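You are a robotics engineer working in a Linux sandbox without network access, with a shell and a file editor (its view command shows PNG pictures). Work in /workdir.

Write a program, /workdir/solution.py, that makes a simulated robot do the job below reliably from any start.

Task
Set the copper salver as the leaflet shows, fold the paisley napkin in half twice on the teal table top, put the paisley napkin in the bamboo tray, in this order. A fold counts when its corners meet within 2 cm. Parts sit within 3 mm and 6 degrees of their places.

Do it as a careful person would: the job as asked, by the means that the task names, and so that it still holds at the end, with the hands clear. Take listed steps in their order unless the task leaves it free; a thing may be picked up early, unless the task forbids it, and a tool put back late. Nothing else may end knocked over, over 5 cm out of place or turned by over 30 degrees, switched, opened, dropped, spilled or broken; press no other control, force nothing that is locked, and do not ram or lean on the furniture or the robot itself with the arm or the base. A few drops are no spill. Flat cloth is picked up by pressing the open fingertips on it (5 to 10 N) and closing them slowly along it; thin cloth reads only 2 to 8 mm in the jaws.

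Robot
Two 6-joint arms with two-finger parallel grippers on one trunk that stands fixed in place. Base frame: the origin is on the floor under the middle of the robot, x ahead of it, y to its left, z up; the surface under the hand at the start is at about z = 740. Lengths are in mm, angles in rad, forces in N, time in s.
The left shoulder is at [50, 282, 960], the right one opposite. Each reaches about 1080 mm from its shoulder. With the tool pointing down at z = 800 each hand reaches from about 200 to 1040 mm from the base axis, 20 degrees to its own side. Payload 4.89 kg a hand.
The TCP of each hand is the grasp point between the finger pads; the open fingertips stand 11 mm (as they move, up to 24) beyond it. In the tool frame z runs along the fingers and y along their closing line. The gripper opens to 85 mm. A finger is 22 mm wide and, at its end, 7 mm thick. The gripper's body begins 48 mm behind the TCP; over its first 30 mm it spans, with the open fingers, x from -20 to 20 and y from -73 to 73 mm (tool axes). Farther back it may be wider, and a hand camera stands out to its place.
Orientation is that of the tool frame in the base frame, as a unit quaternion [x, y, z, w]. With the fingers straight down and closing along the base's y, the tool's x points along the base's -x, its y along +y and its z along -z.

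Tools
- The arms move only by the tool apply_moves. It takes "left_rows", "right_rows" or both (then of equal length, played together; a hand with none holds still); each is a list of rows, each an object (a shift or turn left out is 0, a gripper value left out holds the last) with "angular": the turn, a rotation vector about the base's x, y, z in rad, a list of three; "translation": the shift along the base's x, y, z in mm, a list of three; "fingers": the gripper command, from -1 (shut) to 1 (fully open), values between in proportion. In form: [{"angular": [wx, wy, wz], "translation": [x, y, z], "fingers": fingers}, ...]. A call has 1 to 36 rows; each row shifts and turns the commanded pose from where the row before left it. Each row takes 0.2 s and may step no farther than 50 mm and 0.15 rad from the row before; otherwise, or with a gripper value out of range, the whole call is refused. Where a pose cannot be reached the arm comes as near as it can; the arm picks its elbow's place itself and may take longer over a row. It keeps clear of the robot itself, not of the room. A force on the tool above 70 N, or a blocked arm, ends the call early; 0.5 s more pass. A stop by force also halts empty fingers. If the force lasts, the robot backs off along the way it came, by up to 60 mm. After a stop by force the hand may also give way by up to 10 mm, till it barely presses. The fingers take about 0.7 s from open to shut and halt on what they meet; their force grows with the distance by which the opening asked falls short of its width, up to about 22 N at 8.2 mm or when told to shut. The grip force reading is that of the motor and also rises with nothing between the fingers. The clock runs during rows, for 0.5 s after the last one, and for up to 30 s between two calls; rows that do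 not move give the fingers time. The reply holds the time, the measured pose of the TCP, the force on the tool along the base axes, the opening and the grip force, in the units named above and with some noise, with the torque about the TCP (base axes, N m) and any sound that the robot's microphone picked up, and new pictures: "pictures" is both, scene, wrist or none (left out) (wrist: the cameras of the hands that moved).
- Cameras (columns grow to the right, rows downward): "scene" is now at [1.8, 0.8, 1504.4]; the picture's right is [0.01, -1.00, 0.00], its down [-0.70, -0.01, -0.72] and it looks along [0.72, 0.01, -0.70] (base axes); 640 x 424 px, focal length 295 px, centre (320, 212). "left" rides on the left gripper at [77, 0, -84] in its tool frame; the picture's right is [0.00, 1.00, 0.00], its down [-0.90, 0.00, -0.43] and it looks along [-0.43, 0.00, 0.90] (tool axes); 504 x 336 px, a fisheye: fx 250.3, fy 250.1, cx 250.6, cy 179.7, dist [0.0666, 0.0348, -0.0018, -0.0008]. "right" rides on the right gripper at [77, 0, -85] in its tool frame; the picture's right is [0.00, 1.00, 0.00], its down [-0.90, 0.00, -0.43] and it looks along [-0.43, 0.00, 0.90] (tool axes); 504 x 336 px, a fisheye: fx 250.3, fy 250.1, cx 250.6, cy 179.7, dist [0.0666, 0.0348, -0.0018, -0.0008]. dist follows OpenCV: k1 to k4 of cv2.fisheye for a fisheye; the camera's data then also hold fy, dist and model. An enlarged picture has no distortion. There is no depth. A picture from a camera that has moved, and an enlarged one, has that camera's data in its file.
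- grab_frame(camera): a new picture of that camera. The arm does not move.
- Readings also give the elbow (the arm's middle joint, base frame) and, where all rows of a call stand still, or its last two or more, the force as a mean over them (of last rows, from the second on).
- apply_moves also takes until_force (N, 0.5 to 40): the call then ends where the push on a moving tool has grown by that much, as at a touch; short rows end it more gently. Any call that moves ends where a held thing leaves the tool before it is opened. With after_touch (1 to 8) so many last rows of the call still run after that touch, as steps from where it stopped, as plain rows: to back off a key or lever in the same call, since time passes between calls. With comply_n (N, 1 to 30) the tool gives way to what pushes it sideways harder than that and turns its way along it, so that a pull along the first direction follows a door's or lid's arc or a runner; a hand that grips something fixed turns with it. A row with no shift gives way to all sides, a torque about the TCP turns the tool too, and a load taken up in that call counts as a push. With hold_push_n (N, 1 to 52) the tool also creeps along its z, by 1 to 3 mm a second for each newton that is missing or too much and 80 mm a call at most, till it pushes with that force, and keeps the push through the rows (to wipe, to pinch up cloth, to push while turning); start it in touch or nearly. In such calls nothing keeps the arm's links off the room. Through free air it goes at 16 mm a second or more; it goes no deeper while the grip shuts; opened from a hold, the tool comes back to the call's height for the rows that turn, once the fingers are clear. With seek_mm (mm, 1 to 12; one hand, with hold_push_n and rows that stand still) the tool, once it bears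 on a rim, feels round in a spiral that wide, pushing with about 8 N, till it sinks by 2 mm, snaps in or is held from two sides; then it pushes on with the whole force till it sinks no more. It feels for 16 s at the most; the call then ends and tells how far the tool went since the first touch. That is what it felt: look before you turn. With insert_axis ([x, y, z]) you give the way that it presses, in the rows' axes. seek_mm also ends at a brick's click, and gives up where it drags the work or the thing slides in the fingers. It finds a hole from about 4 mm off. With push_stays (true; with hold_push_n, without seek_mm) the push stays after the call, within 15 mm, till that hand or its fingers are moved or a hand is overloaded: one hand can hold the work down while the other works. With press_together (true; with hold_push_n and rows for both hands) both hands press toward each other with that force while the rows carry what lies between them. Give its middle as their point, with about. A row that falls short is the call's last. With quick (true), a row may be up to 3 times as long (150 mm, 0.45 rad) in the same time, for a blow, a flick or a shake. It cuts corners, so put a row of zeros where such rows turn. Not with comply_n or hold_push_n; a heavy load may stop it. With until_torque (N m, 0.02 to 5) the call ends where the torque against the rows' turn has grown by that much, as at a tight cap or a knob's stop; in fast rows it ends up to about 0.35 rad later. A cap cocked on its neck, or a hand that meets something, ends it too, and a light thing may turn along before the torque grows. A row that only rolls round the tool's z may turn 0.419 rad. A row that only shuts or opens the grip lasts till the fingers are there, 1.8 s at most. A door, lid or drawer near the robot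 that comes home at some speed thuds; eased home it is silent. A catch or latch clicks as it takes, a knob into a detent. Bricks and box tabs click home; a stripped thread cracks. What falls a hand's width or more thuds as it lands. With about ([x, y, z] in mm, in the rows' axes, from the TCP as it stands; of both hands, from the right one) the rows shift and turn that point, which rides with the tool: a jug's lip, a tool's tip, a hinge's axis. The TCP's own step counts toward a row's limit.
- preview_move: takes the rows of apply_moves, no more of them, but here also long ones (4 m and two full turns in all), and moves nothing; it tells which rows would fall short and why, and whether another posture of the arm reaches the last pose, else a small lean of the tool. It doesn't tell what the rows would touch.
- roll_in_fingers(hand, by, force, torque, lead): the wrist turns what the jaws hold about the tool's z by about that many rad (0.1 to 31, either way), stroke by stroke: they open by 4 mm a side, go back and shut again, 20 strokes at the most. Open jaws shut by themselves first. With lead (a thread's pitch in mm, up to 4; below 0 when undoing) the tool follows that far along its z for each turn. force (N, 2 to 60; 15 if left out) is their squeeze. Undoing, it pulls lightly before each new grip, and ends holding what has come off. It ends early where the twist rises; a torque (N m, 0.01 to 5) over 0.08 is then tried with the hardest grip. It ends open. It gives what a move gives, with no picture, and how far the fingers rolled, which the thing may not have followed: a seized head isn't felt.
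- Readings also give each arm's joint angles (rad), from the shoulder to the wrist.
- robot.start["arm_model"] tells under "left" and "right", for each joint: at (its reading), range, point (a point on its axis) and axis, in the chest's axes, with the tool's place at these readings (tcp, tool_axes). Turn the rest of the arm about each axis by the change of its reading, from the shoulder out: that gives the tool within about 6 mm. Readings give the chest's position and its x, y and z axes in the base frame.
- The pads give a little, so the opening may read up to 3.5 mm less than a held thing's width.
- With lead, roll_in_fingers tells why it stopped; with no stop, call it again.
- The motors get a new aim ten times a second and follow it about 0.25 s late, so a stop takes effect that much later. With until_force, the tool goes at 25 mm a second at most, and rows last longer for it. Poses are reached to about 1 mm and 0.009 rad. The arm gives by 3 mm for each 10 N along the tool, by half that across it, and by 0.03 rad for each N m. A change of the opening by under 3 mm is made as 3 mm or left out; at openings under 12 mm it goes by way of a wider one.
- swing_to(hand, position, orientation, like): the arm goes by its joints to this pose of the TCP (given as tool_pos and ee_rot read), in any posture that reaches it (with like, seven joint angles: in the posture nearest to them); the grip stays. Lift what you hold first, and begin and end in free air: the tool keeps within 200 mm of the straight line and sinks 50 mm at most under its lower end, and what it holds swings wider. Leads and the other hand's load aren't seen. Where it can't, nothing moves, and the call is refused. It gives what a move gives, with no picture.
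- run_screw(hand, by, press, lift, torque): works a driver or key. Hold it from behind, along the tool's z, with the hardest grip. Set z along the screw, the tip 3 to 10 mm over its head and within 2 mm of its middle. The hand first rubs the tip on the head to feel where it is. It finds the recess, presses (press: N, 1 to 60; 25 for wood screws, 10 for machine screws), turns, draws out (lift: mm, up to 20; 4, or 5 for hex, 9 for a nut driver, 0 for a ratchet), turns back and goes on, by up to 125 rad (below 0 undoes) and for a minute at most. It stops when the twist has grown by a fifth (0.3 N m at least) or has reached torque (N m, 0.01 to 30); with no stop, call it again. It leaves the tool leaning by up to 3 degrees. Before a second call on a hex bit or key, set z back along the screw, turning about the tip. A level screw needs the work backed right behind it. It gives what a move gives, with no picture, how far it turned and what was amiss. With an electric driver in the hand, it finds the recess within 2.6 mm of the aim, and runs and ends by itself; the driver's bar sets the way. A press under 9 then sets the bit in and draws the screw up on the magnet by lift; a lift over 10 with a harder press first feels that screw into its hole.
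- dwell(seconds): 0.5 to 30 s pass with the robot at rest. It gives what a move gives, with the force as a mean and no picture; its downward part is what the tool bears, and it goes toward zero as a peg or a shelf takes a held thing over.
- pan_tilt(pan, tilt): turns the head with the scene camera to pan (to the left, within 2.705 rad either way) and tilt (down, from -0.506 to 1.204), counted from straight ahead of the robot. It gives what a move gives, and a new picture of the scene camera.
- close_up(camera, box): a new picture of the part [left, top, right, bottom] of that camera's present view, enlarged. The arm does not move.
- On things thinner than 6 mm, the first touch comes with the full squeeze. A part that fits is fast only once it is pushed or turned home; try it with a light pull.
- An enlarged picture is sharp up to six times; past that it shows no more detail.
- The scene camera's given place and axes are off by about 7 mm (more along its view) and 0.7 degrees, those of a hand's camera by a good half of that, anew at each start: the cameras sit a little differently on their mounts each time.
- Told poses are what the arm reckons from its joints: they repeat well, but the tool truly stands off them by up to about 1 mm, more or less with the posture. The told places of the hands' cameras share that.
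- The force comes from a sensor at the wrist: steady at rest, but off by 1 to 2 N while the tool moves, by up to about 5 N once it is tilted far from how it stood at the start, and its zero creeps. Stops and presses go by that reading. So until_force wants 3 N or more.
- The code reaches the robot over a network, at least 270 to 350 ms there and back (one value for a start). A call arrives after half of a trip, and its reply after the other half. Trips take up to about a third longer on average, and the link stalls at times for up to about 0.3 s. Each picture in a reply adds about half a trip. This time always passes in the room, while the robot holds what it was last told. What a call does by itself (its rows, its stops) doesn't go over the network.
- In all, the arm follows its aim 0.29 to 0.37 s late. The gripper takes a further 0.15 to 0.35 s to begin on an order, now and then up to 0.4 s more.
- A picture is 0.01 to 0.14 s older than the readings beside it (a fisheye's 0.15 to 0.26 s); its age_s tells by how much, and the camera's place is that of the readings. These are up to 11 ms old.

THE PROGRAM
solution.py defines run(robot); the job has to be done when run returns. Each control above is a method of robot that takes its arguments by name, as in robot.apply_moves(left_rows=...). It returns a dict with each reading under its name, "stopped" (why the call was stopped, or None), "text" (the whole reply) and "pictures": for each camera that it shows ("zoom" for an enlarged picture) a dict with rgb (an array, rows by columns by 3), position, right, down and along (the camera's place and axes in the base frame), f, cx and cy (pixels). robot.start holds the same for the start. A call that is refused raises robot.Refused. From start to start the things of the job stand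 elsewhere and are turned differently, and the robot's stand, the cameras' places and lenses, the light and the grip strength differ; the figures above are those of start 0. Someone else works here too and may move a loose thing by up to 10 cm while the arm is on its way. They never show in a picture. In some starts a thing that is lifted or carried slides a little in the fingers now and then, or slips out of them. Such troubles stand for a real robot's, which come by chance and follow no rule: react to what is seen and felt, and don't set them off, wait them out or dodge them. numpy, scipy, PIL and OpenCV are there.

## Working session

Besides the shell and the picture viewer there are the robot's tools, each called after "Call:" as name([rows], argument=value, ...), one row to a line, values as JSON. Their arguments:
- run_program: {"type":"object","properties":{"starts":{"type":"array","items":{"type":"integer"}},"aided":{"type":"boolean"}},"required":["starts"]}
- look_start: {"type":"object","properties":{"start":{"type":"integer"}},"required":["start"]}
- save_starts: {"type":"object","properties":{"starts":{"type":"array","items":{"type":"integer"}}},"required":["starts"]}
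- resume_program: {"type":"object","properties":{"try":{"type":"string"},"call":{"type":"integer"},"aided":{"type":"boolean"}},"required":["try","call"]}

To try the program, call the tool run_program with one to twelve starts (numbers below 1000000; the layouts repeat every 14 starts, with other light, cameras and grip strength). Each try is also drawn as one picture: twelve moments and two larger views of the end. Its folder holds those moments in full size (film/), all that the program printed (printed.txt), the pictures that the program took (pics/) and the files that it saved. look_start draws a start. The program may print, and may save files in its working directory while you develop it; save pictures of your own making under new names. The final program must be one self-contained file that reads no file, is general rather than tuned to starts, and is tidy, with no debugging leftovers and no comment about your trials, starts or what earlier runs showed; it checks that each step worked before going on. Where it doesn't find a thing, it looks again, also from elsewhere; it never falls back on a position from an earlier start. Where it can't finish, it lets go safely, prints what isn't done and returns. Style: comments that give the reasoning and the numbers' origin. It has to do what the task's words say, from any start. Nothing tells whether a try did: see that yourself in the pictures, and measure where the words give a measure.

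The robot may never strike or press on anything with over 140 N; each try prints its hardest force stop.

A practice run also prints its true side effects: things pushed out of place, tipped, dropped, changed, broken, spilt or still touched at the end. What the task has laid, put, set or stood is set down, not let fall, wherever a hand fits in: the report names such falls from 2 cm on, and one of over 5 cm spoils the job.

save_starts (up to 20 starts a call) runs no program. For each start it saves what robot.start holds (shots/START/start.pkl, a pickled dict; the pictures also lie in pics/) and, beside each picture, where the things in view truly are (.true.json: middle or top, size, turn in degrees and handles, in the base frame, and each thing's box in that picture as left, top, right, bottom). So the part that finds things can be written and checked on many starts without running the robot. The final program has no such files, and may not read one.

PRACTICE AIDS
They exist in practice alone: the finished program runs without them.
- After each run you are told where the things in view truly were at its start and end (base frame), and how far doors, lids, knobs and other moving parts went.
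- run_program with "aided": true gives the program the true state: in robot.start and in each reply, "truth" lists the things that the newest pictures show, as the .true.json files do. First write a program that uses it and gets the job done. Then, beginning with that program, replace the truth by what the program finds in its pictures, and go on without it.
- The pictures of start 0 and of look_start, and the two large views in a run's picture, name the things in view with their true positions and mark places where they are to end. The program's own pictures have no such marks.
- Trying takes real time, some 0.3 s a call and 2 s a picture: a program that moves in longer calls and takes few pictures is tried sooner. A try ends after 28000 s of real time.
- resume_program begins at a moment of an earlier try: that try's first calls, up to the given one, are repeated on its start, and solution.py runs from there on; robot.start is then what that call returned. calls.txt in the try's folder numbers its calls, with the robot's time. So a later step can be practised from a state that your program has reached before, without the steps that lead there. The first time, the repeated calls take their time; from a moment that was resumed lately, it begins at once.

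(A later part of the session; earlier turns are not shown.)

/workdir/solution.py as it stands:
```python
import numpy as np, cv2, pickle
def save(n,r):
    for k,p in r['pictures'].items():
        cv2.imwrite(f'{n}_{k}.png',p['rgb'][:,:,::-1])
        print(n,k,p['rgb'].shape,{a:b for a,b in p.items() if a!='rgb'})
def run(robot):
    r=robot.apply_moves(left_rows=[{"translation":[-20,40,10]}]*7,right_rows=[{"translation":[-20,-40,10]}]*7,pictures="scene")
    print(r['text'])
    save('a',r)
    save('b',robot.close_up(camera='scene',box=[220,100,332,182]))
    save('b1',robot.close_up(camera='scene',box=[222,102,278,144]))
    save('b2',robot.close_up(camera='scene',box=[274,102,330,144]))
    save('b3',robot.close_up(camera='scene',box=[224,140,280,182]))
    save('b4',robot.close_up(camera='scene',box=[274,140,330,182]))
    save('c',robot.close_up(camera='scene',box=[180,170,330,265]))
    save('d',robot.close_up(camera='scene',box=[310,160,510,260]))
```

View /workdir/m0.png

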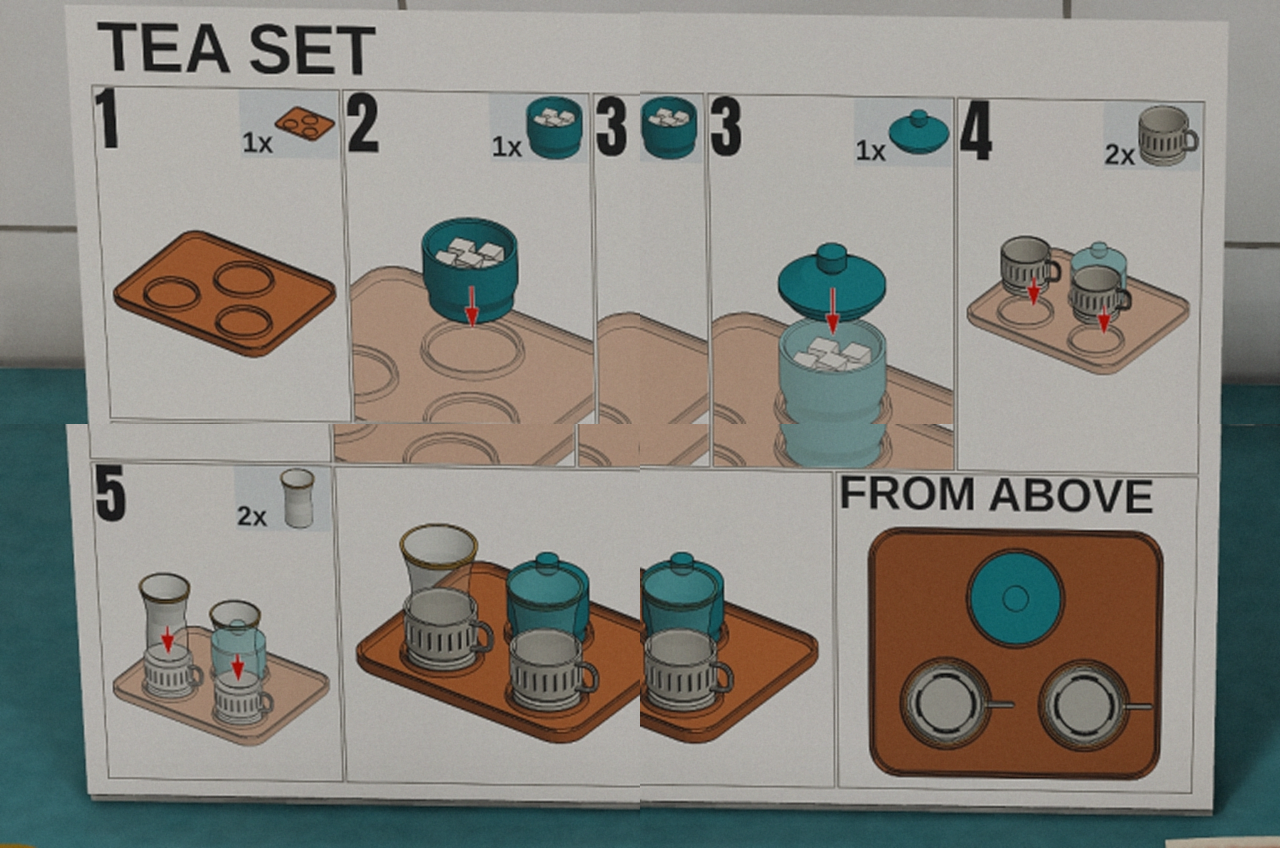

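View /workdir/m1.png

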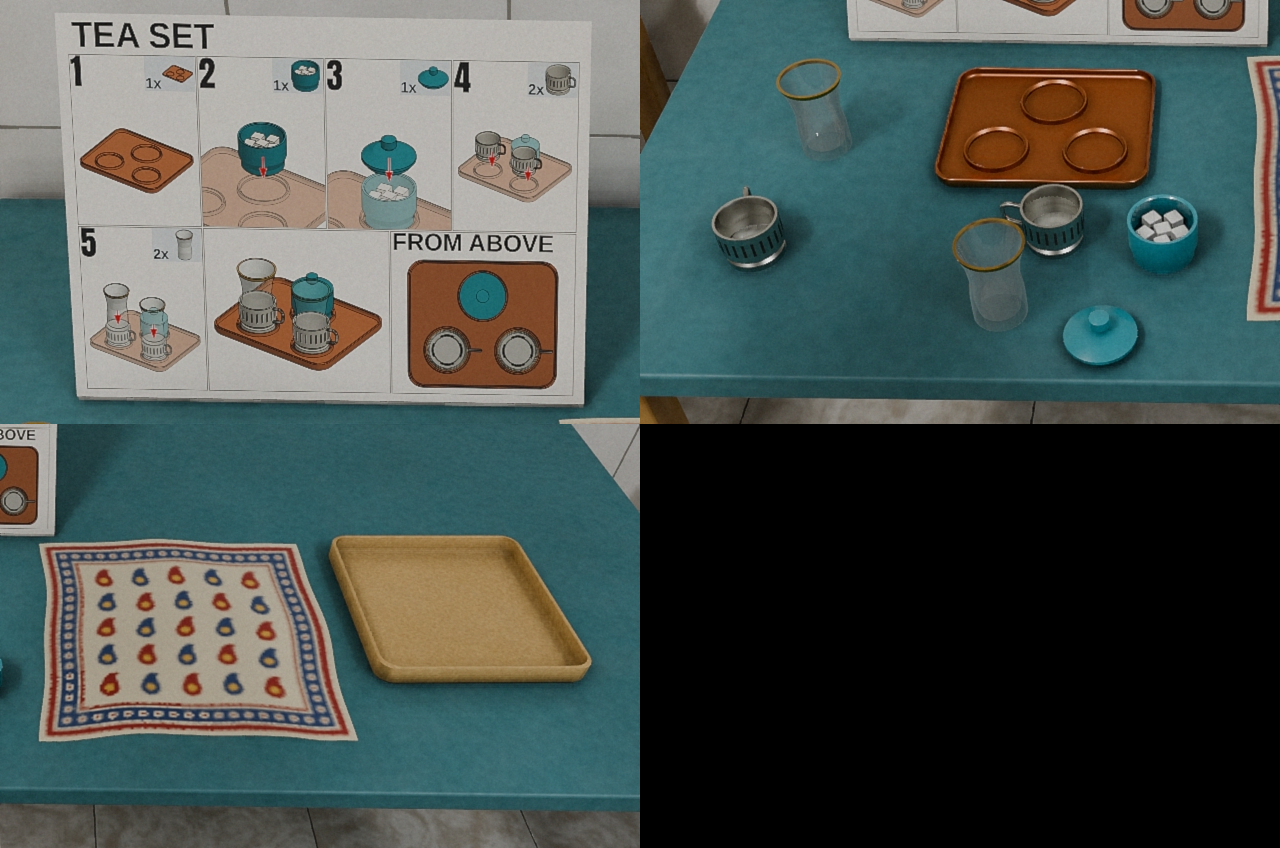

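View /workdir/runs/002_start0/film.png

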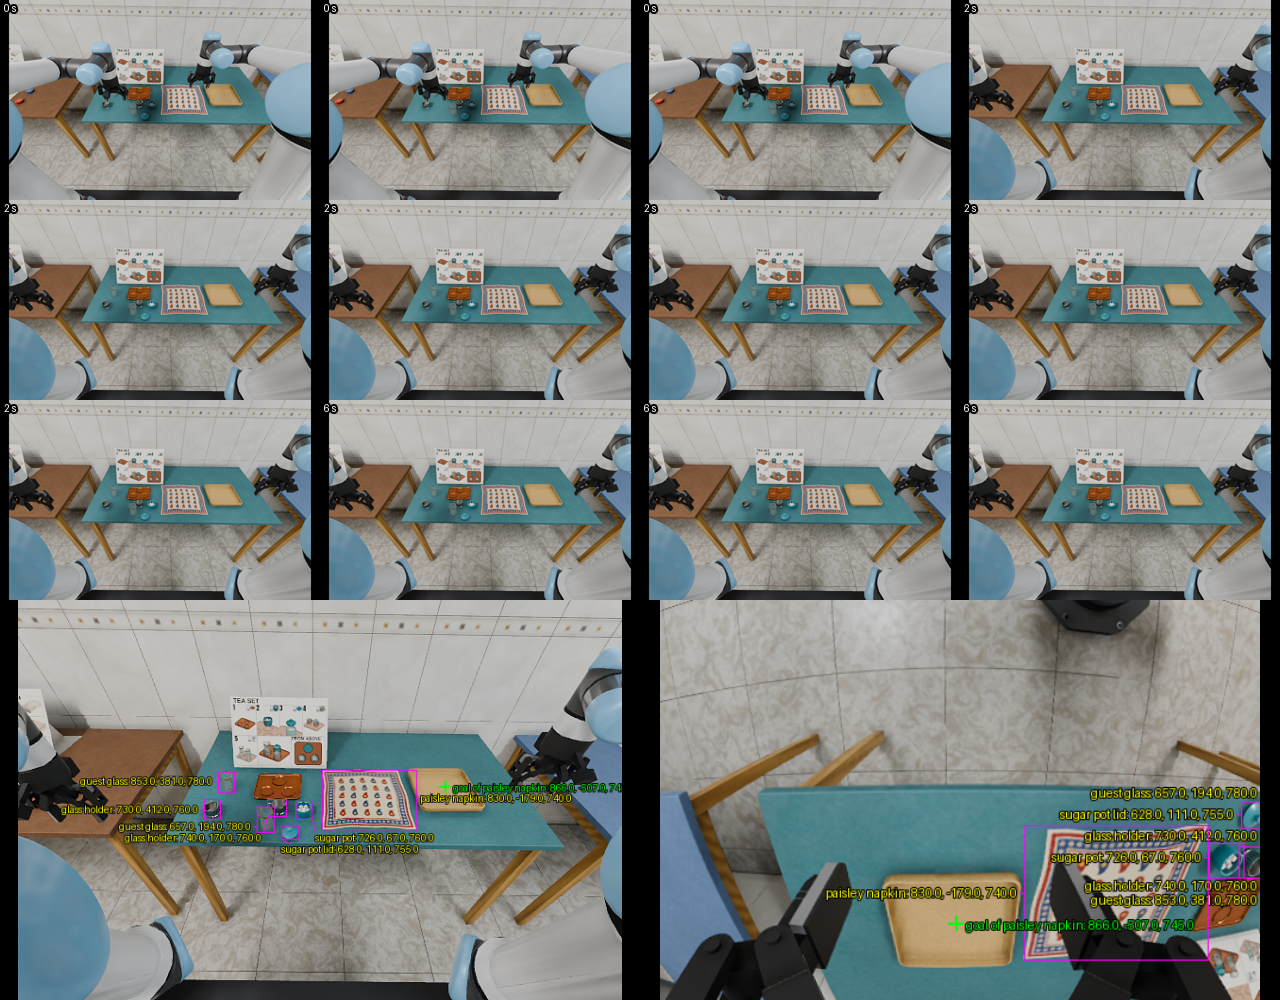

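```bash
mkdir -p /workdir/dev; cd /workdir; cat runs/002_start0/calls.txt | cut -c1-300; head -30 runs/002_start0/printed.txt | cut -c1-300
cat > dev/lib0.py <<'E'
import numpy as np, cv2, pickle, time
from scipy.spatial.transform import Rotation as Rot
DOWN=np.array([[-1.,0,0],[0,1,0],[0,0,-1]])
def rotv(v): return Rot.from_rotvec(v).as_matrix()
def logr(R): return Rot.from_matrix(R).as_rotvec()
def down(yaw=0.,tilt=0.):
    # tilt>0: fingers point away from the camera side (forward at yaw 0)
    return rotv([0,0,yaw])@rotv([0,-tilt,0])@DOWN
def fing(w): return float(np.clip(w/85*2-1,-1,1))
class B:
    def __init__(s,robot):
        s.r=robot; s.last=robot.start; s.log=[]
    def pos(s,h): return np.array(s.last[h+'_tool_pos'],float)
    def rot(s,h): return Rot.from_quat(s.last[h+'_ee_rot']).as_matrix()
    def note(s,r):
        if 'left_tool_pos' in r: s.last=r
        return r
    def rows(s,h,wps,step=45,turn=0.14):
        p,R=s.pos(h),s.rot(h); out=[]
        for wp in wps:
            q,Q=wp[0],wp[1]
            q=p if q is None else np.array(q,float); Q=R if Q is None else Q
            w=logr(Q@R.T); n=int(max(1,np.ceil(np.linalg.norm(q-p)/step),np.ceil(np.linalg.norm(w)/turn)))
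            for i in range(n):
                row={'translation':((q-p)/n).tolist(),'angular':(w/n).tolist()}
                if len(wp)>2 and wp[2] is not None: row['fingers']=fing(wp[2])
                out.append(row)
            p,R=q,Q
        return out
    def go(s,left=None,right=None,step=45,turn=0.14,still=0,**kw):
        a={}
        if left: a['left_rows']=s.rows('left',left,step,turn)
        if right: a['right_rows']=s.rows('right',right,step,turn)
        n=max(len(v) for v in a.values())+still
        for v in a.values(): v+= [{'translation':[0,0,0]}]*(n-len(v))
        for i in range(0,n,36):
            r=s.note(s.r.apply_moves(**{k:v[i:i+36] for k,v in a.items()},**kw))
            if r['stopped']: print('STOP',r['stopped']); break
        return r
    def g(s,h,*wps,**kw): return s.go(**{h:list(wps)},**kw)
    def show(s,h,tag=''):
        L=s.last
        print(tag,h,'t',L['time'],L[h+'_tool_pos'],'rot',np.round(logr(s.rot(h)@DOWN.T),3),'F',L[h+'_contact_force'],'w',L[h+'_width'],L[h+'_grip_force'],'j',L[h+'_joint angles'])
    def keep(s,tag,r):
        for k,p in r['pictures'].items():
            s.log.append(dict(tag=tag,cam=k,pic=p,state={a:b for a,b in s.last.items() if a not in('pictures','text','arm_model')},truth=r.get('truth')))
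        return r
    def dump(s): pickle.dump(s.log,open('log.pkl','wb'))
E
cat > dev/e1.py <<'E'
def run(robot):
    b=B(robot)
    b.go(right=[([450,-500,1080],down(0))],left=[([700,100,1000],down(0))])
    b.show('left'); b.show('right')
    # look round the napkin for calibration
    for i,(p,yaw) in enumerate([([740,-80,900],0),([760,-100,850],-0.8),([740,-60,900],-1.6),([740,-100,880],-2.6),([740,-100,980],-1.2),([740,-100,900],0.7)]):
        b.g('left',(p,down(yaw)),still=2); b.show('left',i)
        r=b.keep(f'cal{i}',robot.grab_frame(camera='left'))
        r=b.keep(f'calz{i}',robot.close_up(camera='left',box=[126,20,378,188]))
    print(r['text'])
    T={}
    for n,p in [('pot',[726,67]),('lid',[628,111]),('holder',[730,412]),('glass',[853,381]),('salver',[878,180])]:
        for k,(d,z,tilt) in enumerate([(77,880,-0.44),(-10,870,0),(-90,880,0.5)]):
            b.g('left',([p[0]+d-(35 if k==0 else 0),p[1],z],down(0,tilt)),still=2); b.show('left',n)
            r=b.keep(f'{n}{k}',robot.grab_frame(camera='left'))
            P=r['pictures']['left']; v=np.array([p[0],p[1],765 if n!='glass' else 785])-P['position']
            c=np.array([v@P['right'],v@P['down'],v@P['along']]); th=np.arctan2(np.hypot(c[0],c[1]),c[2])
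            u=np.array([P['cx'],P['cy']])+P['f']*th*c[:2]/np.hypot(c[0],c[1])
            h=(60 if n!='salver' else 110)/np.linalg.norm(v)*250
            box=[max(0,u[0]-1.5*h),max(0,u[1]-h),min(504,u[0]+1.5*h),min(336,u[1]+h)]
            b.keep(f'{n}z{k}',robot.close_up(camera='left',box=[int(x) for x in box]))
    b.dump()
E
cat dev/lib0.py dev/e1.py > solution.py
```

```text
1 2.2 s apply_moves
2 2.7 s close_up
3 3.2 s close_up
4 3.7 s close_up
5 4.2 s close_up
6 4.8 s close_up
7 5.2 s close_up
8 5.7 s close_up
time: 2.2
left_tool_pos: [405.1, 529.3, 1064.1]
left_ee_rot: [0.0, 1.0, -0.003, 0.001]
left_contact_force: [0.0, -0.2, -0.2]
left_torque: [0.04, 0.0, 0.01]
left_width: 85.1
left_grip_force: 0.1
left_joint angles: [-0.689, -0.367, 0.0, 2.066, 1.698, 1.566, -0.689]
left_elbow: [-53.1, 316.7, 1357.0]
right_tool_pos: [499.0, -501.5, 1083.0]
right_ee_rot: [0.0, 1.0, 0.002, 0.002]
right_contact_force: [0.5, 0.2, 0.1]
right_torque: [-0.04, 0.09, -0.01]
right_width: 85.1
right_grip_force: 0.1
right_joint angles: [-0.49, -0.148, 0.0, 1.861, 1.714, 1.566, -0.49]
right_elbow: [7.9, -384.0, 1380.0]
left joints allow a turn about the tool's z of: [2.269, -3.665]
right joints allow a turn about the tool's z of: [3.491, -2.443]
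chest position: [0.1, -0.1, 960.1]
chest axes: [[1.0, 0.0, 0.0], [0.0, 1.0, 0.0], [0.0, 0.0, 1.0]]
head pan, tilt: [0.01, 0.773]
a scene (424, 640, 3) {'position': array([1.7000e+00, 8.0000e-01, 1.5044e+03]), 'right': array([ 0.0097, -1.    ,  0.    ]), 'down': array([-0.698 , -0.0068, -0.716 ]), 'along': array([ 0.716 ,  0.007 , -0.6981]), 'f': 294.9, 'cx': 320.0, 'cy': 212.0, 'age_s': 0.015}
b zoom (424, 640, 3) {'position': array([1.8000e+00, 8.0000e-01, 1.5044e+03]), 'right': array([ 0.0097, -1.    ,  0.    ]), 'down': array([-0.6981, -0.0068, -0.716 ]), 'along': array([ 0.716 ,  0.007 , -0.6981]), 'f': 1524.7, 'cx': 547.5, 'cy': 579.1, 'age_s': 0.027}
b1 zoom (424, 640, 3) {'position': array([1.8000e+00, 8.0000e-01, 1.5044e+03]), 'right': array([ 0.0097, -1.    ,  0.    ]), 'down': array([-0.6981, -0.0068, -0.716 ]), 'along': array([ 0.716 ,  0.007 , -0.6981]), 'f': 2976.7, 'cx': 1026.7, 'cy': 1110.5, 'age_s': 0.029}
b2 zoom (424, 640, 3) {'position': array([1.8000e+00, 8.0000e-01, 1.5044e+03]), 'right': array([ 0.0097, -1.    ,  0.    ]), 'down': array([-0.6981, -0.0068, -0.716 ]), 'along': array([ 0.716 ,  0.007 , -0.6981]), 'f': 2976.7, 'cx': 501.7, 'cy': 1110.5, 'age_s': 0.03}
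b3 zoom (424, 640, 3) {'position': array([1.8000e+00, 8.0000e-01, 1.5044e+03]), 'right': array([ 0.0097, -1.    ,  0.    ]), 'down': array([-0.6981, -0.0068, -0.716 ]), 'along': array([ 0.716 ,  0.007 , -0.6981]), 'f': 2976.7, 'cx': 1006.5, 'cy': 726.9, 'age_s': 0.042}
b4 zoom (424, 640, 3) {'position': array([1.8000e+00, 8.0000e-01, 1.5044e+03]), 'right': array([ 0.0097, -1.    ,  0.    ]), 'down': array([-0.6981, -0.0068, -0.716 ]), 'along': array([ 0.716 ,  0.007 , -0.6981]), 'f': 2976.7, 'cx': 501.7, 'cy': 726.9, 'age_s': 0.03}
c zoom (424, 640, 3) {'position': array([1.8000e+00, 8.0000e-01, 1.5044e+03]), 'right': array([ 0.0097, -1.    ,  0.    ]), 'down': array([-0.6981, -0.0068, -0.716 ]), 'along': array([ 0.716 ,  0.007 , -0.6981]), 'f': 1258.1, 'cx': 597.3, 'cy': 188.5, 'age_s': 0.032}
d zoom (424, 640, 3) {'position': array([1.8000e+00, 8.0000e-01, 1.5044e+03]), 'right': array([ 0.0097, -1.    ,  0.    ]), 'down': array([-0.6981, -0.0068, -0.716 ]), 'along': array([ 0.716 ,  0.007 , -0.6981]), 'f': 943.6, 'cx': 32.0, 'cy': 218.4, 'age_s': 0.023}
```

Call:
run_program(starts=[0], aided=true)

```text
start 0: the program ran to its end; ended at 75 s after 64 calls; force stops 0; side effects: none; picture: runs/003_start0/film.png
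truly, at the start (base frame, mm): glass holder middle [730.0, 412.0, 760.0], turned 16.0 degrees; guest glass middle [853.0, 381.0, 780.0], turned 100.0 degrees; glass holder middle [740.0, 170.0, 760.0], turned 85.0 degrees; guest glass middle [657.0, 194.0, 780.0], turned -88.0 degrees; sugar pot middle [726.0, 67.0, 760.0], turned 111.0 degrees; sugar pot lid middle [628.0, 111.0, 755.0], turned 106.0 degrees; paisley napkin middle [830.0, -179.0, 740.0], its own corners [[651.0, -4.0, 741.0], [658.0, -347.0, 741.0], [1000.0, -347.0, 741.0], [993.0, -3.0, 741.0]], 100% lying open; teal table top top [963.0, -150.0, 740.0], turned -90.0 degrees; guest basket top [866.0, -507.0, 745.0], turned -89.0 degrees; copper salver middle [878.0, 180.0, 746.0], turned -90.0 degrees
truly, at the end (base frame, mm): glass holder middle [730.0, 412.0, 760.0], turned 16.0 degrees; guest glass middle [853.0, 381.0, 780.0], turned 100.0 degrees; glass holder middle [740.0, 170.0, 760.0], turned 85.0 degrees; guest glass middle [657.0, 194.0, 780.0], turned -88.0 degrees; sugar pot middle [726.0, 67.0, 760.0], turned 111.0 degrees; sugar pot lid middle [628.0, 111.0, 755.0], turned 106.0 degrees; paisley napkin middle [830.0, -179.0, 740.0], its own corners [[651.0, -4.0, 741.0], [658.0, -347.0, 741.0], [1000.0, -347.0, 741.0], [993.0, -3.0, 741.0]], 100% lying open; teal table top top [963.0, -150.0, 740.0], turned -90.0 degrees; guest basket top [866.0, -507.0, 745.0], turned -89.0 degrees; copper salver middle [878.0, 180.0, 746.0], turned -90.0 degrees; tea leaflet middle [1106.0, 186.0, 873.0], turned -90.0 degrees
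-99.8, 980.4] rot [ 0.002 -0.002 -1.203] F [-0.1, 0.4, -0.2] w 85.1 0.2 j [0.496, 0.983, 0.0, 0.522, 1.506, 1.573, -0.705]
5 left t 25.0 [739.9, -99.9, 900.5] rot [0.    0.004 0.704] F [0.1, -0.2, 0.3] w 85.1 0.1 j [0.496, 0.997, 0.0, 0.696, 1.689, 1.569, 1.197]
1.67 times; it has an f, cx and cy of its own
pot left t 28.6 [767.6, 67.4, 879.7] rot [-0.004  0.44   0.   ] F [0.5, 0.1, 0.5] w 85.1 0.0 j [0.257, 1.164, 0.0, 0.377, 1.115, 1.459, 0.234]
pot left t 31.6 [716.1, 66.7, 870.6] rot [0.    0.004 0.002] F [0.6, 0.1, 0.0] w 85.1 0.2 j [0.312, 0.717, 0.0, 1.295, 2.009, 1.571, 0.314]
pot left t 34.8 [636.0, 66.8, 879.2] rot [ 0.    -0.503  0.   ] F [-0.4, 0.1, 0.2] w 85.1 0.1 j [0.422, 0.506, 0.0, 1.881, 2.852, 1.77, 0.375]
lid left t 38.5 [670.6, 111.5, 880.3] rot [-0.002  0.438 -0.002] F [0.4, -0.3, 0.4] w 85.1 0.0 j [0.234, 0.785, 0.0, 1.094, 1.454, 1.47, 0.213]
lid left t 41.6 [617.8, 110.6, 870.0] rot [0.002 0.002 0.   ] F [-0.1, -0.3, -0.1] w 85.1 0.0 j [0.295, 0.492, 0.0, 1.681, 2.171, 1.573, 0.297]
lid left t 44.7 [538.5, 111.1, 880.1] rot [ 0.004 -0.501  0.002] F [-0.5, 0.1, -0.2] w 85.1 0.1 j [0.422, 0.323, 0.0, 2.183, 2.969, 1.772, 0.375]
holder left t 48.8 [771.2, 412.1, 879.4] rot [-0.002  0.441  0.   ] F [0.1, -0.2, 0.3] w 85.1 0.0 j [-0.157, 0.892, 0.0, 0.901, 1.354, 1.634, -0.143]
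holder left t 51.9 [720.2, 412.1, 870.7] rot [ 0.    -0.002  0.   ] F [-0.3, 0.2, 0.2] w 85.1 0.1 j [-0.192, 0.536, 0.0, 1.609, 2.147, 1.571, -0.192]
holder left t 55.0 [639.6, 411.6, 879.6] rot [ 0.002 -0.499  0.   ] F [-1.1, 0.1, -0.3] w 85.1 0.0 j [-0.274, 0.307, 0.0, 2.217, 3.007, 1.442, -0.243]
glass left t 58.5 [873.6, 383.2, 879.6] rot [-0.002  0.362  0.   ] F [0.2, -0.1, 0.2] w 85.1 0.1 j [-0.11, 1.325, 0.0, 0.045, 1.011, 1.607, -0.101]
glass left t 61.5 [842.9, 381.4, 870.7] rot [ 0.    -0.002  0.004] F [-0.3, -0.4, -0.3] w 85.1 0.1 j [-0.122, 0.806, 0.0, 1.134, 1.941, 1.571, -0.12]
glass left t 64.7 [763.2, 380.9, 880.1] rot [ 0.    -0.497 -0.004] F [-0.7, -0.1, 0.1] w 85.1 0.1 j [-0.162, 0.525, 0.0, 1.848, 2.866, 1.492, -0.148]
salver left t 68.1 [886.2, 223.1, 879.5] rot [-0.002  0.237 -0.004] F [-0.3, 0.5, 0.0] w 85.1 0.0 j [0.07, 1.326, 0.0, 0.052, 1.143, 1.553, 0.065]
salver left t 70.9 [867.5, 180.3, 870.0] rot [0. 0. 0.] F [0.1, -0.4, 0.2] w 85.1 0.1 j [0.129, 0.967, 0.0, 0.833, 1.801, 1.571, 0.129]
salver left t 74.0 [788.3, 179.9, 880.4] rot [ 0.002 -0.497 -0.002] F [-0.7, 0.4, -0.5] w 85.1 0.0 j [0.168, 0.648, 0.0, 1.623, 2.763, 1.651, 0.147]
```

```bash
cd /workdir; head -9 runs/003_start0/printed.txt | cut -c1-250; cat > dev/mont.py <<'E'
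import sys,cv2,numpy as np,pickle
def mont(ims,cols,out,w=None,labels=None):
    if w is None: w=max(i.shape[1] for i in ims)
    ims=[cv2.resize(i,(w,int(i.shape[0]*w/i.shape[1])),interpolation=cv2.INTER_AREA) if i.shape[1]!=w else i.copy() for i in ims]
    h=max(i.shape[0] for i in ims)
    ims=[np.pad(i,((0,h-i.shape[0]),(0,0),(0,0))) for i in ims]
    if labels:
        for i,l in zip(ims,labels):
            cv2.putText(i,str(l),(4,14),0,0.5,(0,0,0),3); cv2.putText(i,str(l),(4,14),0,0.5,(0,255,255),1)
    while len(ims)%cols: ims.append(ims[0]*0)
    cv2.imwrite(out,np.vstack([np.hstack(ims[i:i+cols]) for i in range(0,len(ims),cols)]))
def logmont(run,f,cols,out,w=None):
    L=[l for l in pickle.load(open(run+'/log.pkl','rb')) if f(l['tag'])]
    mont([np.ascontiguousarray(l['pic']['rgb'][:,:,::-1]) for l in L],cols,out,w,[l['tag'] for l in L])
if __name__=='__main__':
    import re
    logmont(sys.argv[1],lambda t:re.search(sys.argv[2],t),int(sys.argv[3]),sys.argv[4],int(sys.argv[5]) if len(sys.argv)>5 else None)
E
python3 dev/mont.py runs/003_start0 '^cal' 4 m0.png 378; python3 dev/mont.py runs/003_start0 '(pot|lid|holder|glass|salver)z' 3 m1.png;  python3 dev/mont.py runs/003_start0 '(pot|glass|salver)\d' 3 m2.png
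```

```text
 left t 2.4 [699.5, 100.1, 1000.1] rot [0.    0.002 0.   ] F [-0.3, 0.0, 0.0] w 85.1 0.1 j [0.276, 0.543, 0.0, 1.239, 1.78, 1.571, 0.276]
 right t 2.4 [448.8, -500.4, 1079.6] rot [ 0.004 -0.004  0.   ] F [-0.1, -0.1, 0.2] w 85.1 0.1 j [-0.55, -0.276, 0.0, 1.967, 1.693, 1.566, -0.55]
0 left t 4.8 [740.0, -79.5, 899.8] rot [0.    0.002 0.   ] F [-0.4, -0.5, 0.1] w 85.1 0.0 j [0.473, 0.955, 0.0, 0.78, 1.733, 1.571, 0.475]
1 left t 8.2 [760.3, -100.2, 850.3] rot [-0.006 -0.002 -0.797] F [0.0, 0.2, 0.1] w 85.1 0.0 j [0.483, 1.082, 0.0, 0.661, 1.745, 1.566, -0.314]
2 left t 11.8 [739.5, -59.4, 899.8] rot [-0.    -0.009 -1.605] F [-0.2, -0.3, 0.2] w 85.1 0.1 j [0.452, 0.909, 0.0, 0.867, 1.784, 1.569, -1.152]
3 left t 15.7 [740.7, -100.9, 880.3] rot [ 0.005  0.005 -2.597] F [-0.3, 0.1, 0.3] w 85.1 0.0 j [0.497, 1.011, 0.0, 0.723, 1.733, 1.576, -2.1]
4 left t 20.0 [739.7, -99.8, 980.4] rot [ 0.002 -0.002 -1.203] F [-0.1, 0.4, -0.2] w 85.1 0.2 j [0.496, 0.983, 0.0, 0.522, 1.506, 1.573, -0.705]
5 left t 25.0 [739.9, -99.9, 900.5] rot [0.    0.004 0.704] F [0.1, -0.2, 0.3] w 85.1 0.1 j [0.496, 0.997, 0.0, 0.696, 1.689, 1.569, 1.197]
1.67 times; it has an f, cx and cy of its own
```

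View /workdir/m0.png

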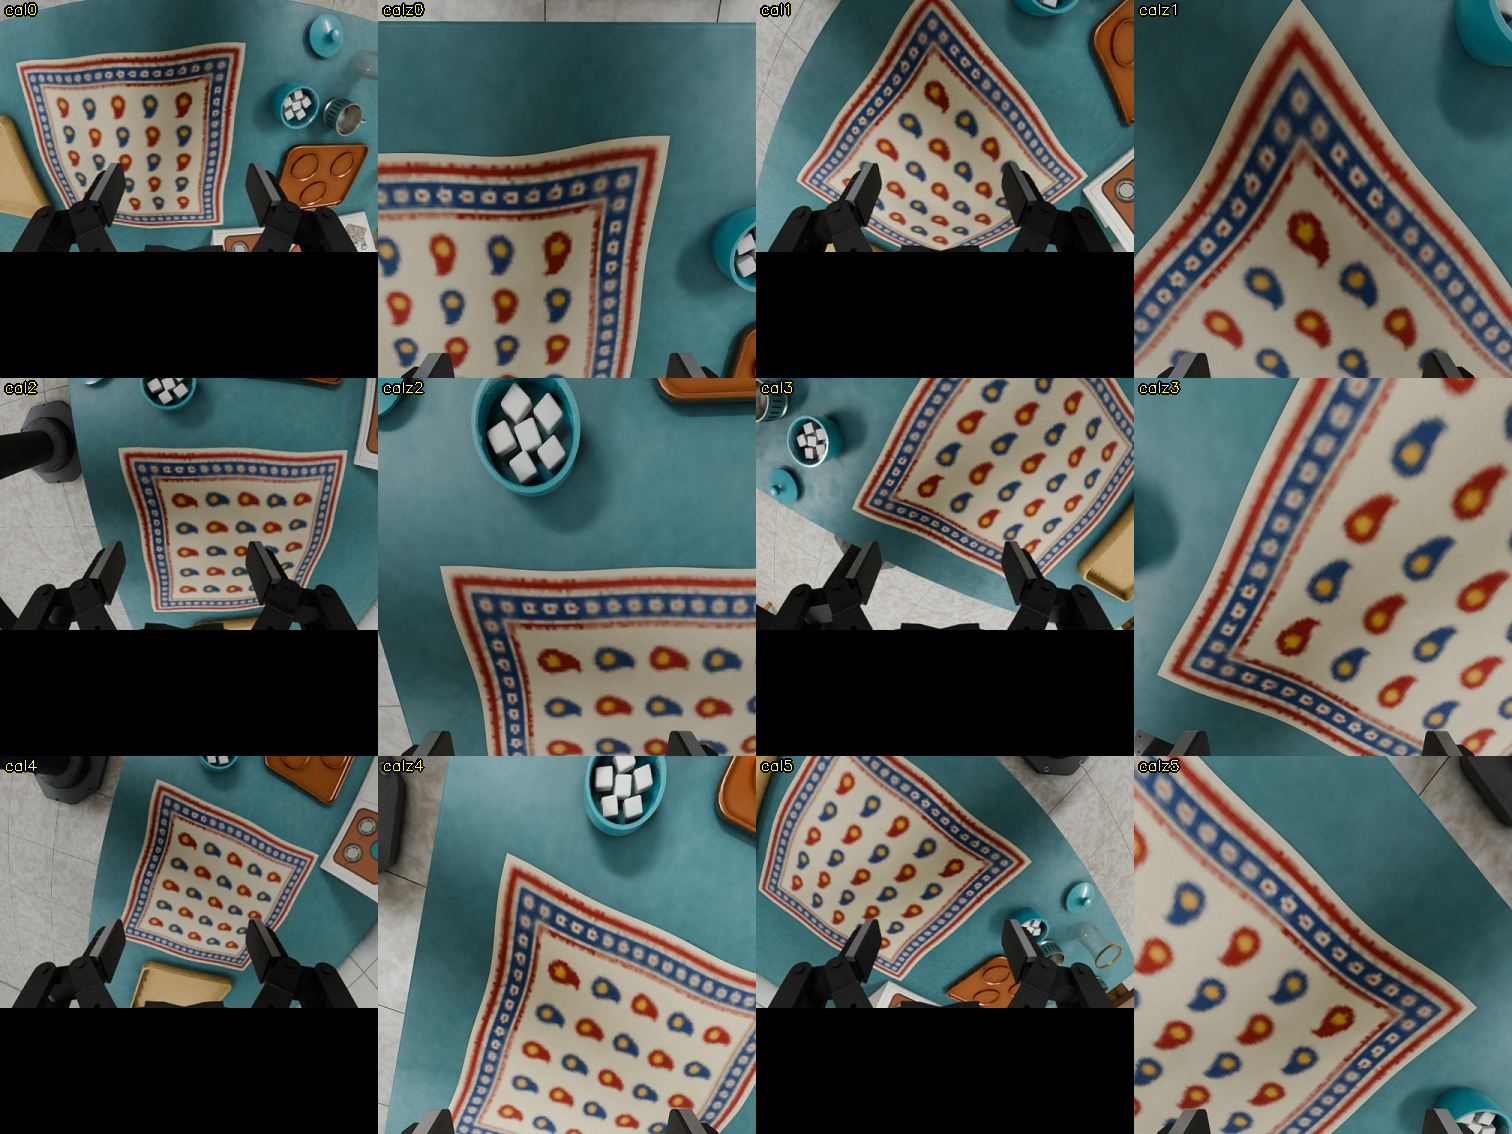

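View /workdir/m1.png

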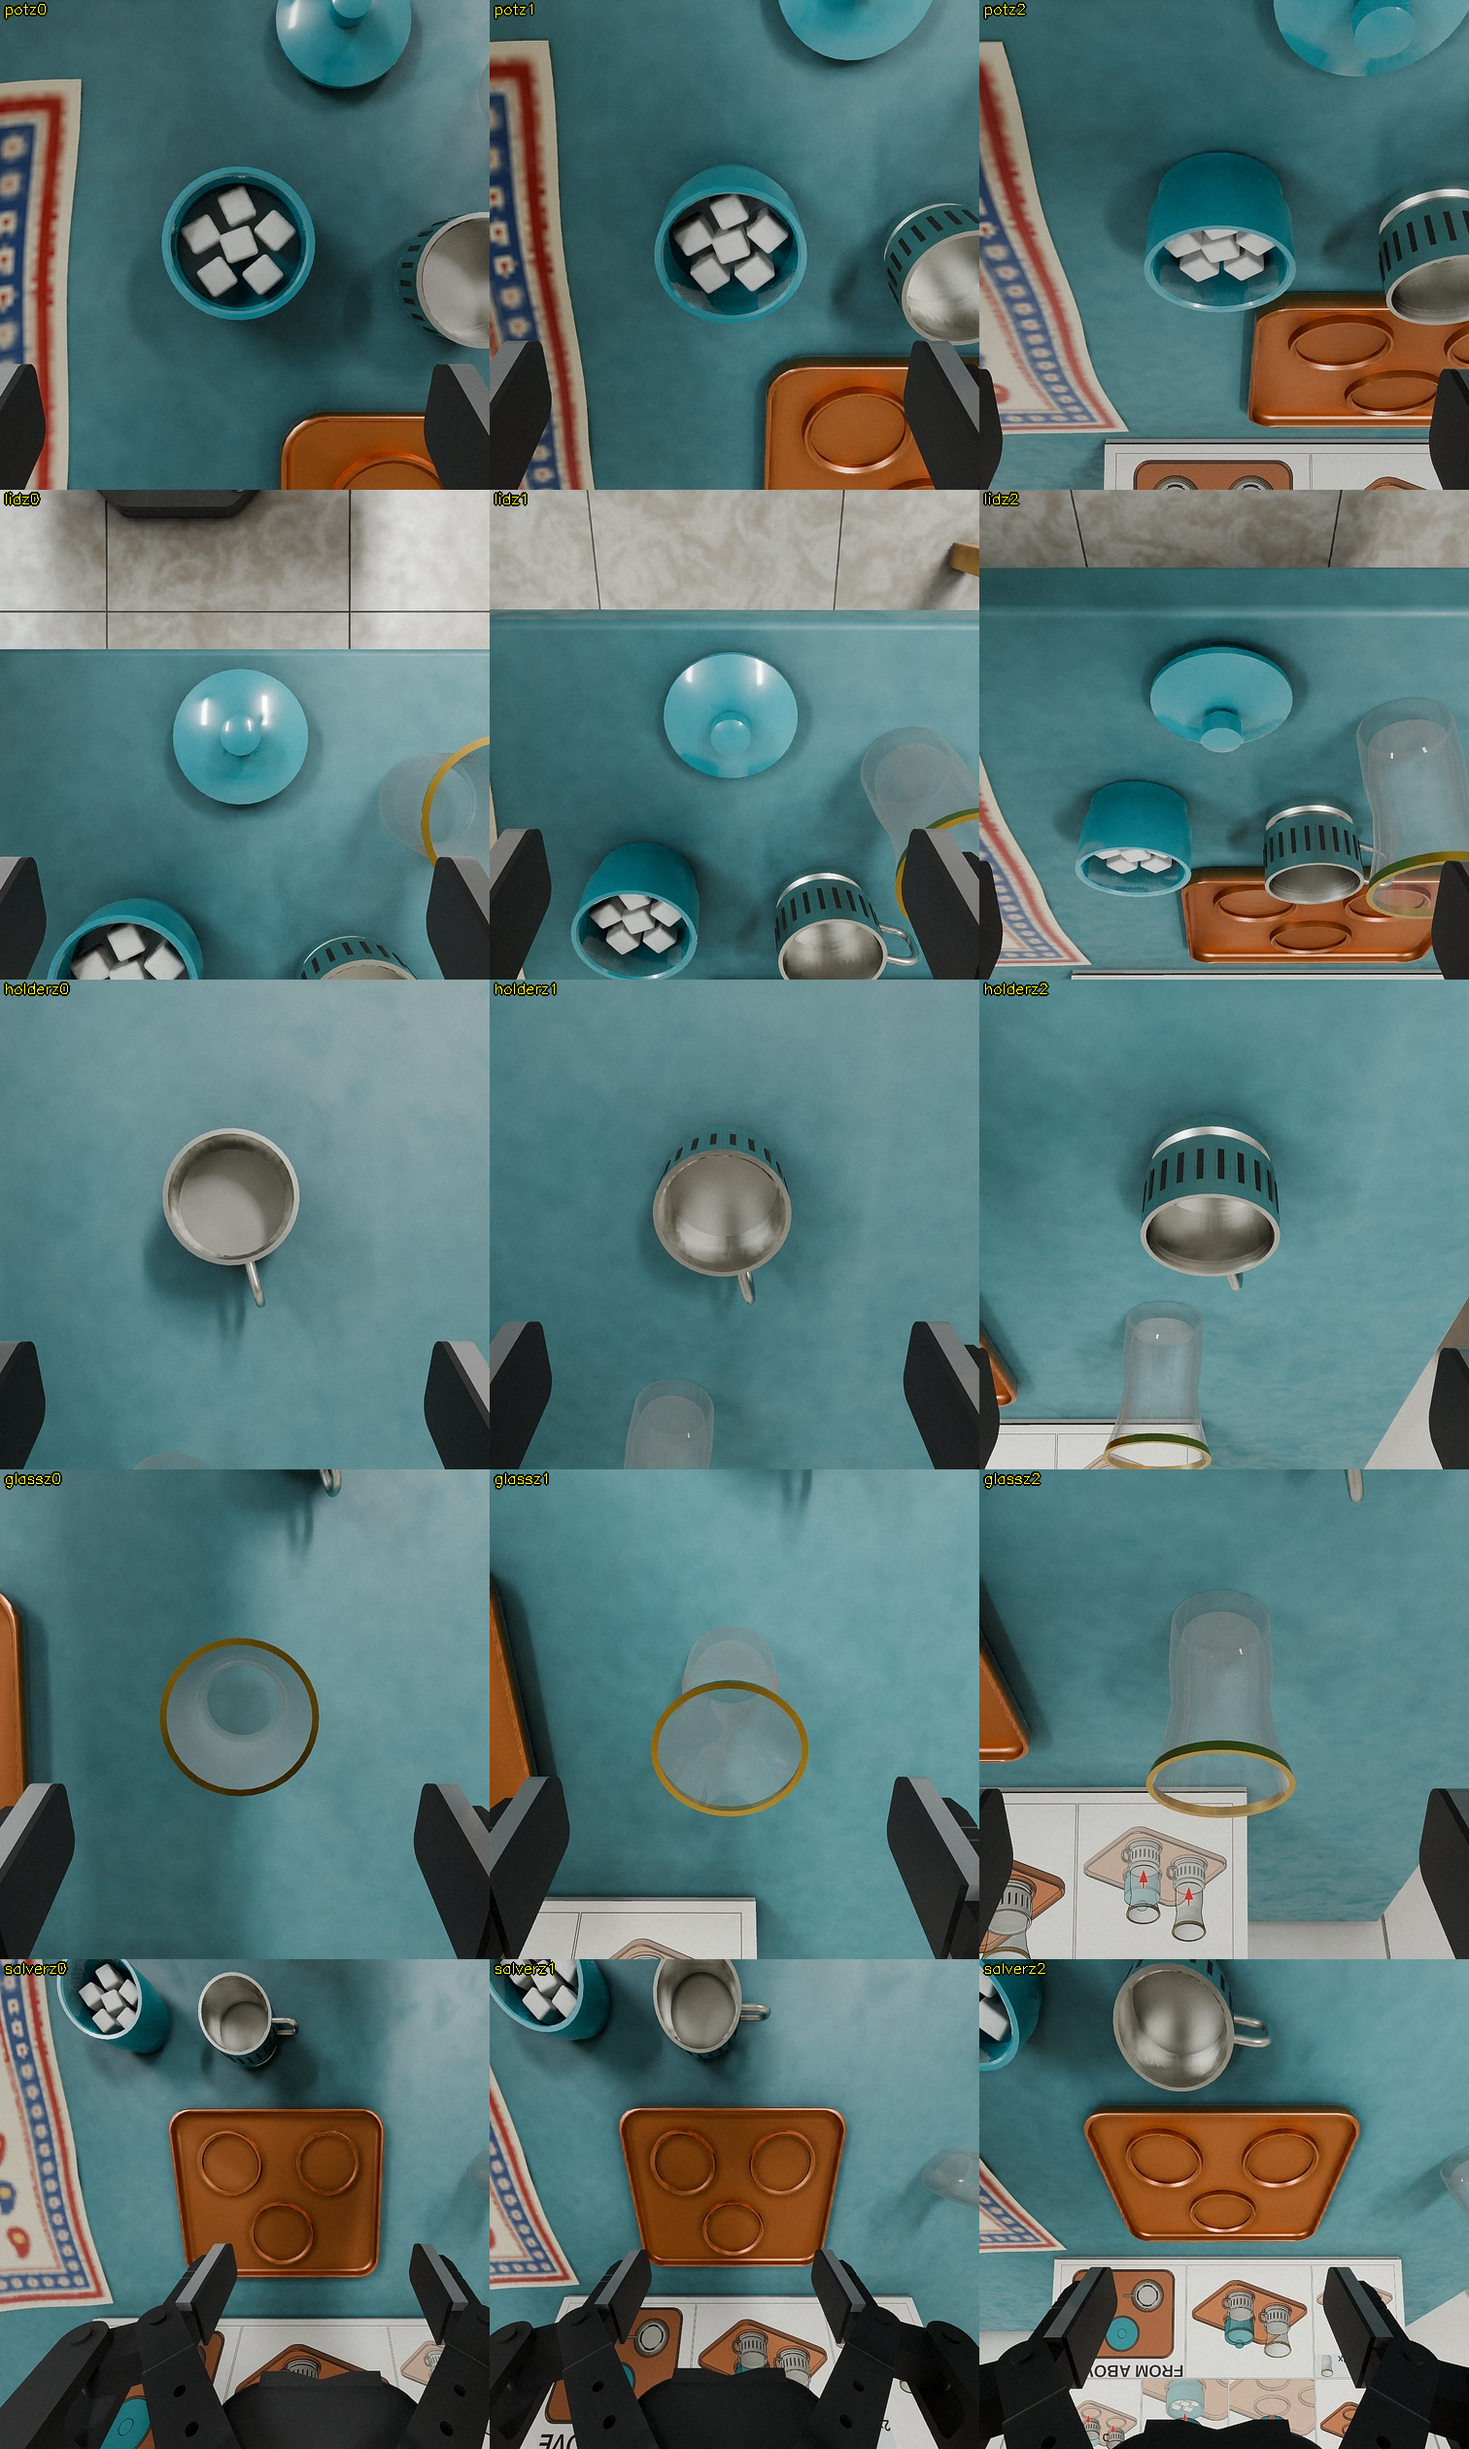

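View /workdir/m2.png

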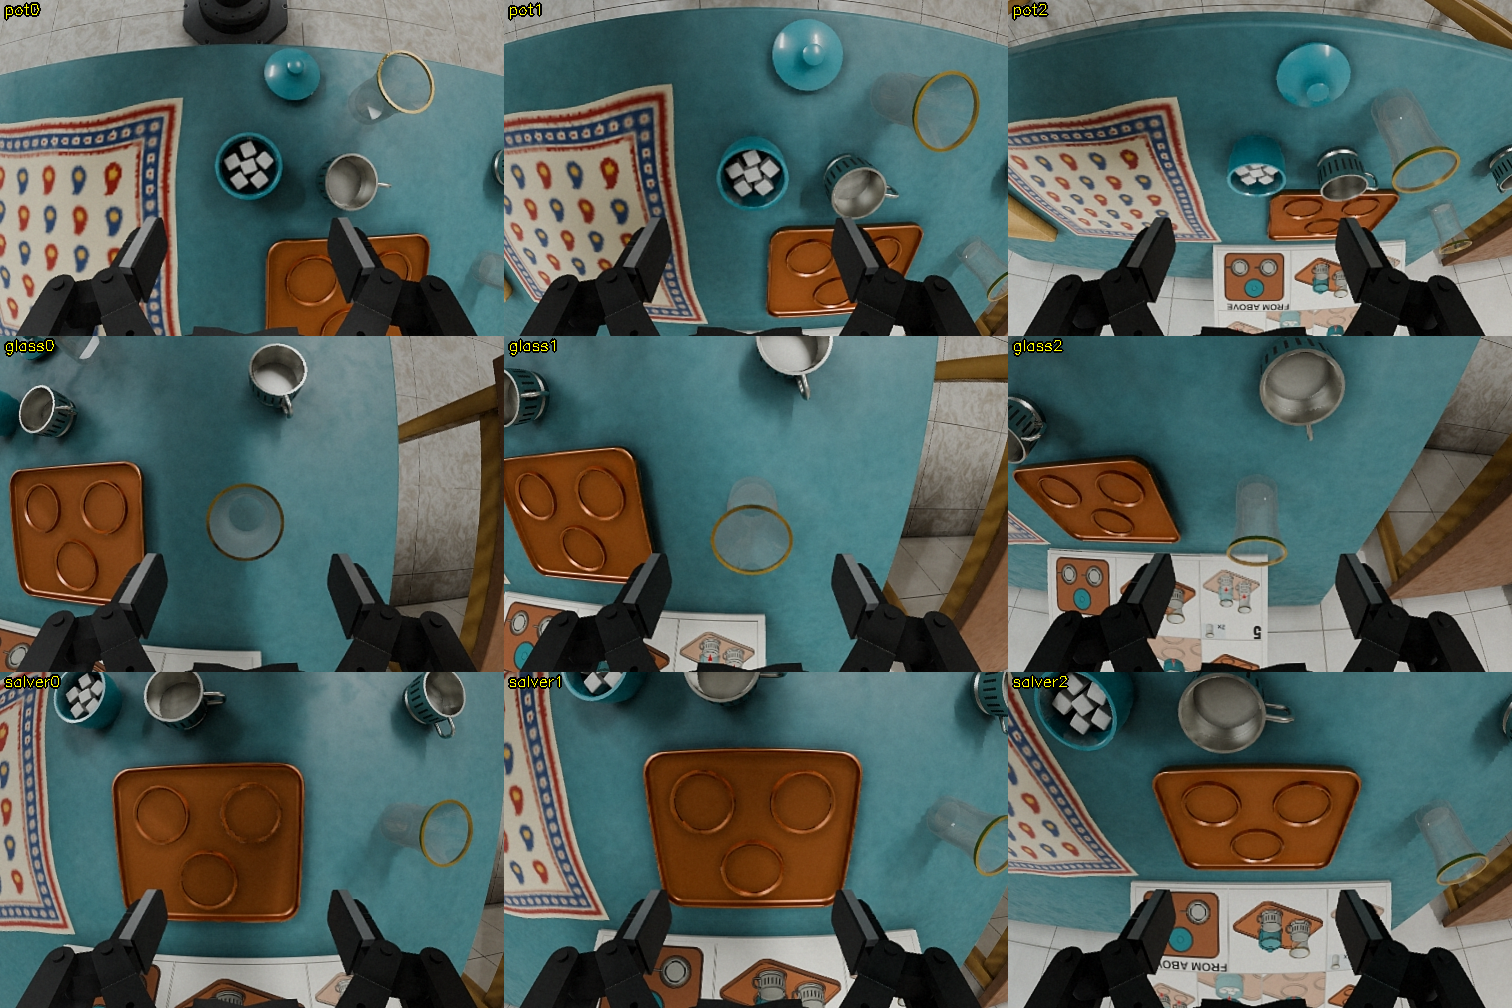

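```bash
cd /workdir; cat >> dev/lib0.py <<'E'
def proj(P,X):
    v=np.asarray(X,float)-P['position']; c=np.stack([v@np.array(P['right']),v@np.array(P['down']),v@np.array(P['along'])],-1)
    if 'dist' not in P: return np.array([P['cx'],P['cy']])+P['f']*c[...,:2]/c[...,2:]
    r=np.hypot(c[...,0],c[...,1])+1e-9; th=np.arctan2(r,c[...,2]); k=P['dist']
    d=th*(1+k[0]*th**2+k[1]*th**4+k[2]*th**6+k[3]*th**8)/r
    return np.stack([P['cx']+P['f']*d*c[...,0],P['cy']+P['fy']*d*c[...,1]],-1)
def nap(r):
    for t in r.get('truth') or []:
        if t['name']=='paisley napkin': return t
def snap(b,tag,c=(780,-170,770),h=260):
    P=b.r.start['pictures']['scene']; u=proj(P,c); k=h*P['f']/np.linalg.norm(np.array(c)-P['position'])
    r=b.keep(tag,b.r.close_up(camera='scene',box=[int(u[0]-k),int(u[1]-k*.66),int(u[0]+k),int(u[1]+k*.66)]))
    t=nap(r); print(tag,t and (t['own_corners'],t['top_z'],t['lies_open'],{k:v for k,v in t.items() if k not in('own_corners','top_z','lies_open','name','corners','box')}))
    return t
def pinch(b,hs,w0,push=7,n=8):
    still=[{'translation':[0,0,0]}]*3
    r=b.note(b.r.apply_moves(**{h+'_rows':still for h in hs},hold_push_n=push))
    for h in hs: b.show(h,'pressed')
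    rows=[{'fingers':fing(w)} for w in np.linspace(w0,0,n+1)[1:]]+[{'fingers':-1}]*3
    r=b.note(b.r.apply_moves(**{h+'_rows':rows for h in hs},hold_push_n=push))
    for h in hs: b.show(h,'pinched')
    print(r['stopped'])
E
cat > dev/e2.py <<'E'
def run(robot):
    b=B(robot)
    t=snap(b,'s0'); C=np.array(t['own_corners'])
    W=30
    L=C[0]+[18,-16,0]; R=C[1]+[18,16,0]
    yl,yr=-1.57,1.57
    b.go(left=[([L[0],L[1],900],down(yl),W),([L[0],L[1],775],None)],right=[([R[0],R[1],900],down(yr),W),([R[0],R[1],775],None)],still=2)
    for h in('left','right'):
        b.g(h,(b.pos(h)-[0,0,25],None),step=3,until_force=4); b.show(h,'touch')
    b.keep('l0',robot.grab_frame(camera='left'))
    pinch(b,['left','right'],W)
    b.keep('l1',robot.grab_frame(camera='left'))
    snap(b,'s1')
    b.keep('l2',b.go(left=[(b.pos('left')+[0,0,40],None)],right=[(b.pos('right')+[0,0,40],None)],step=10,still=2,pictures='wrist'))
    b.show('left');b.show('right')
    snap(b,'s2')
    b.keep('l3',b.go(left=[(b.pos('left')+[-100,0,80],None)],right=[(b.pos('right')+[-100,0,80],None)],step=15,still=2,pictures='wrist'))
    b.show('left');b.show('right')
    snap(b,'s3')
    b.dump()
E
cat dev/lib0.py dev/e2.py > solution.py
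```

```text
(no output)
```

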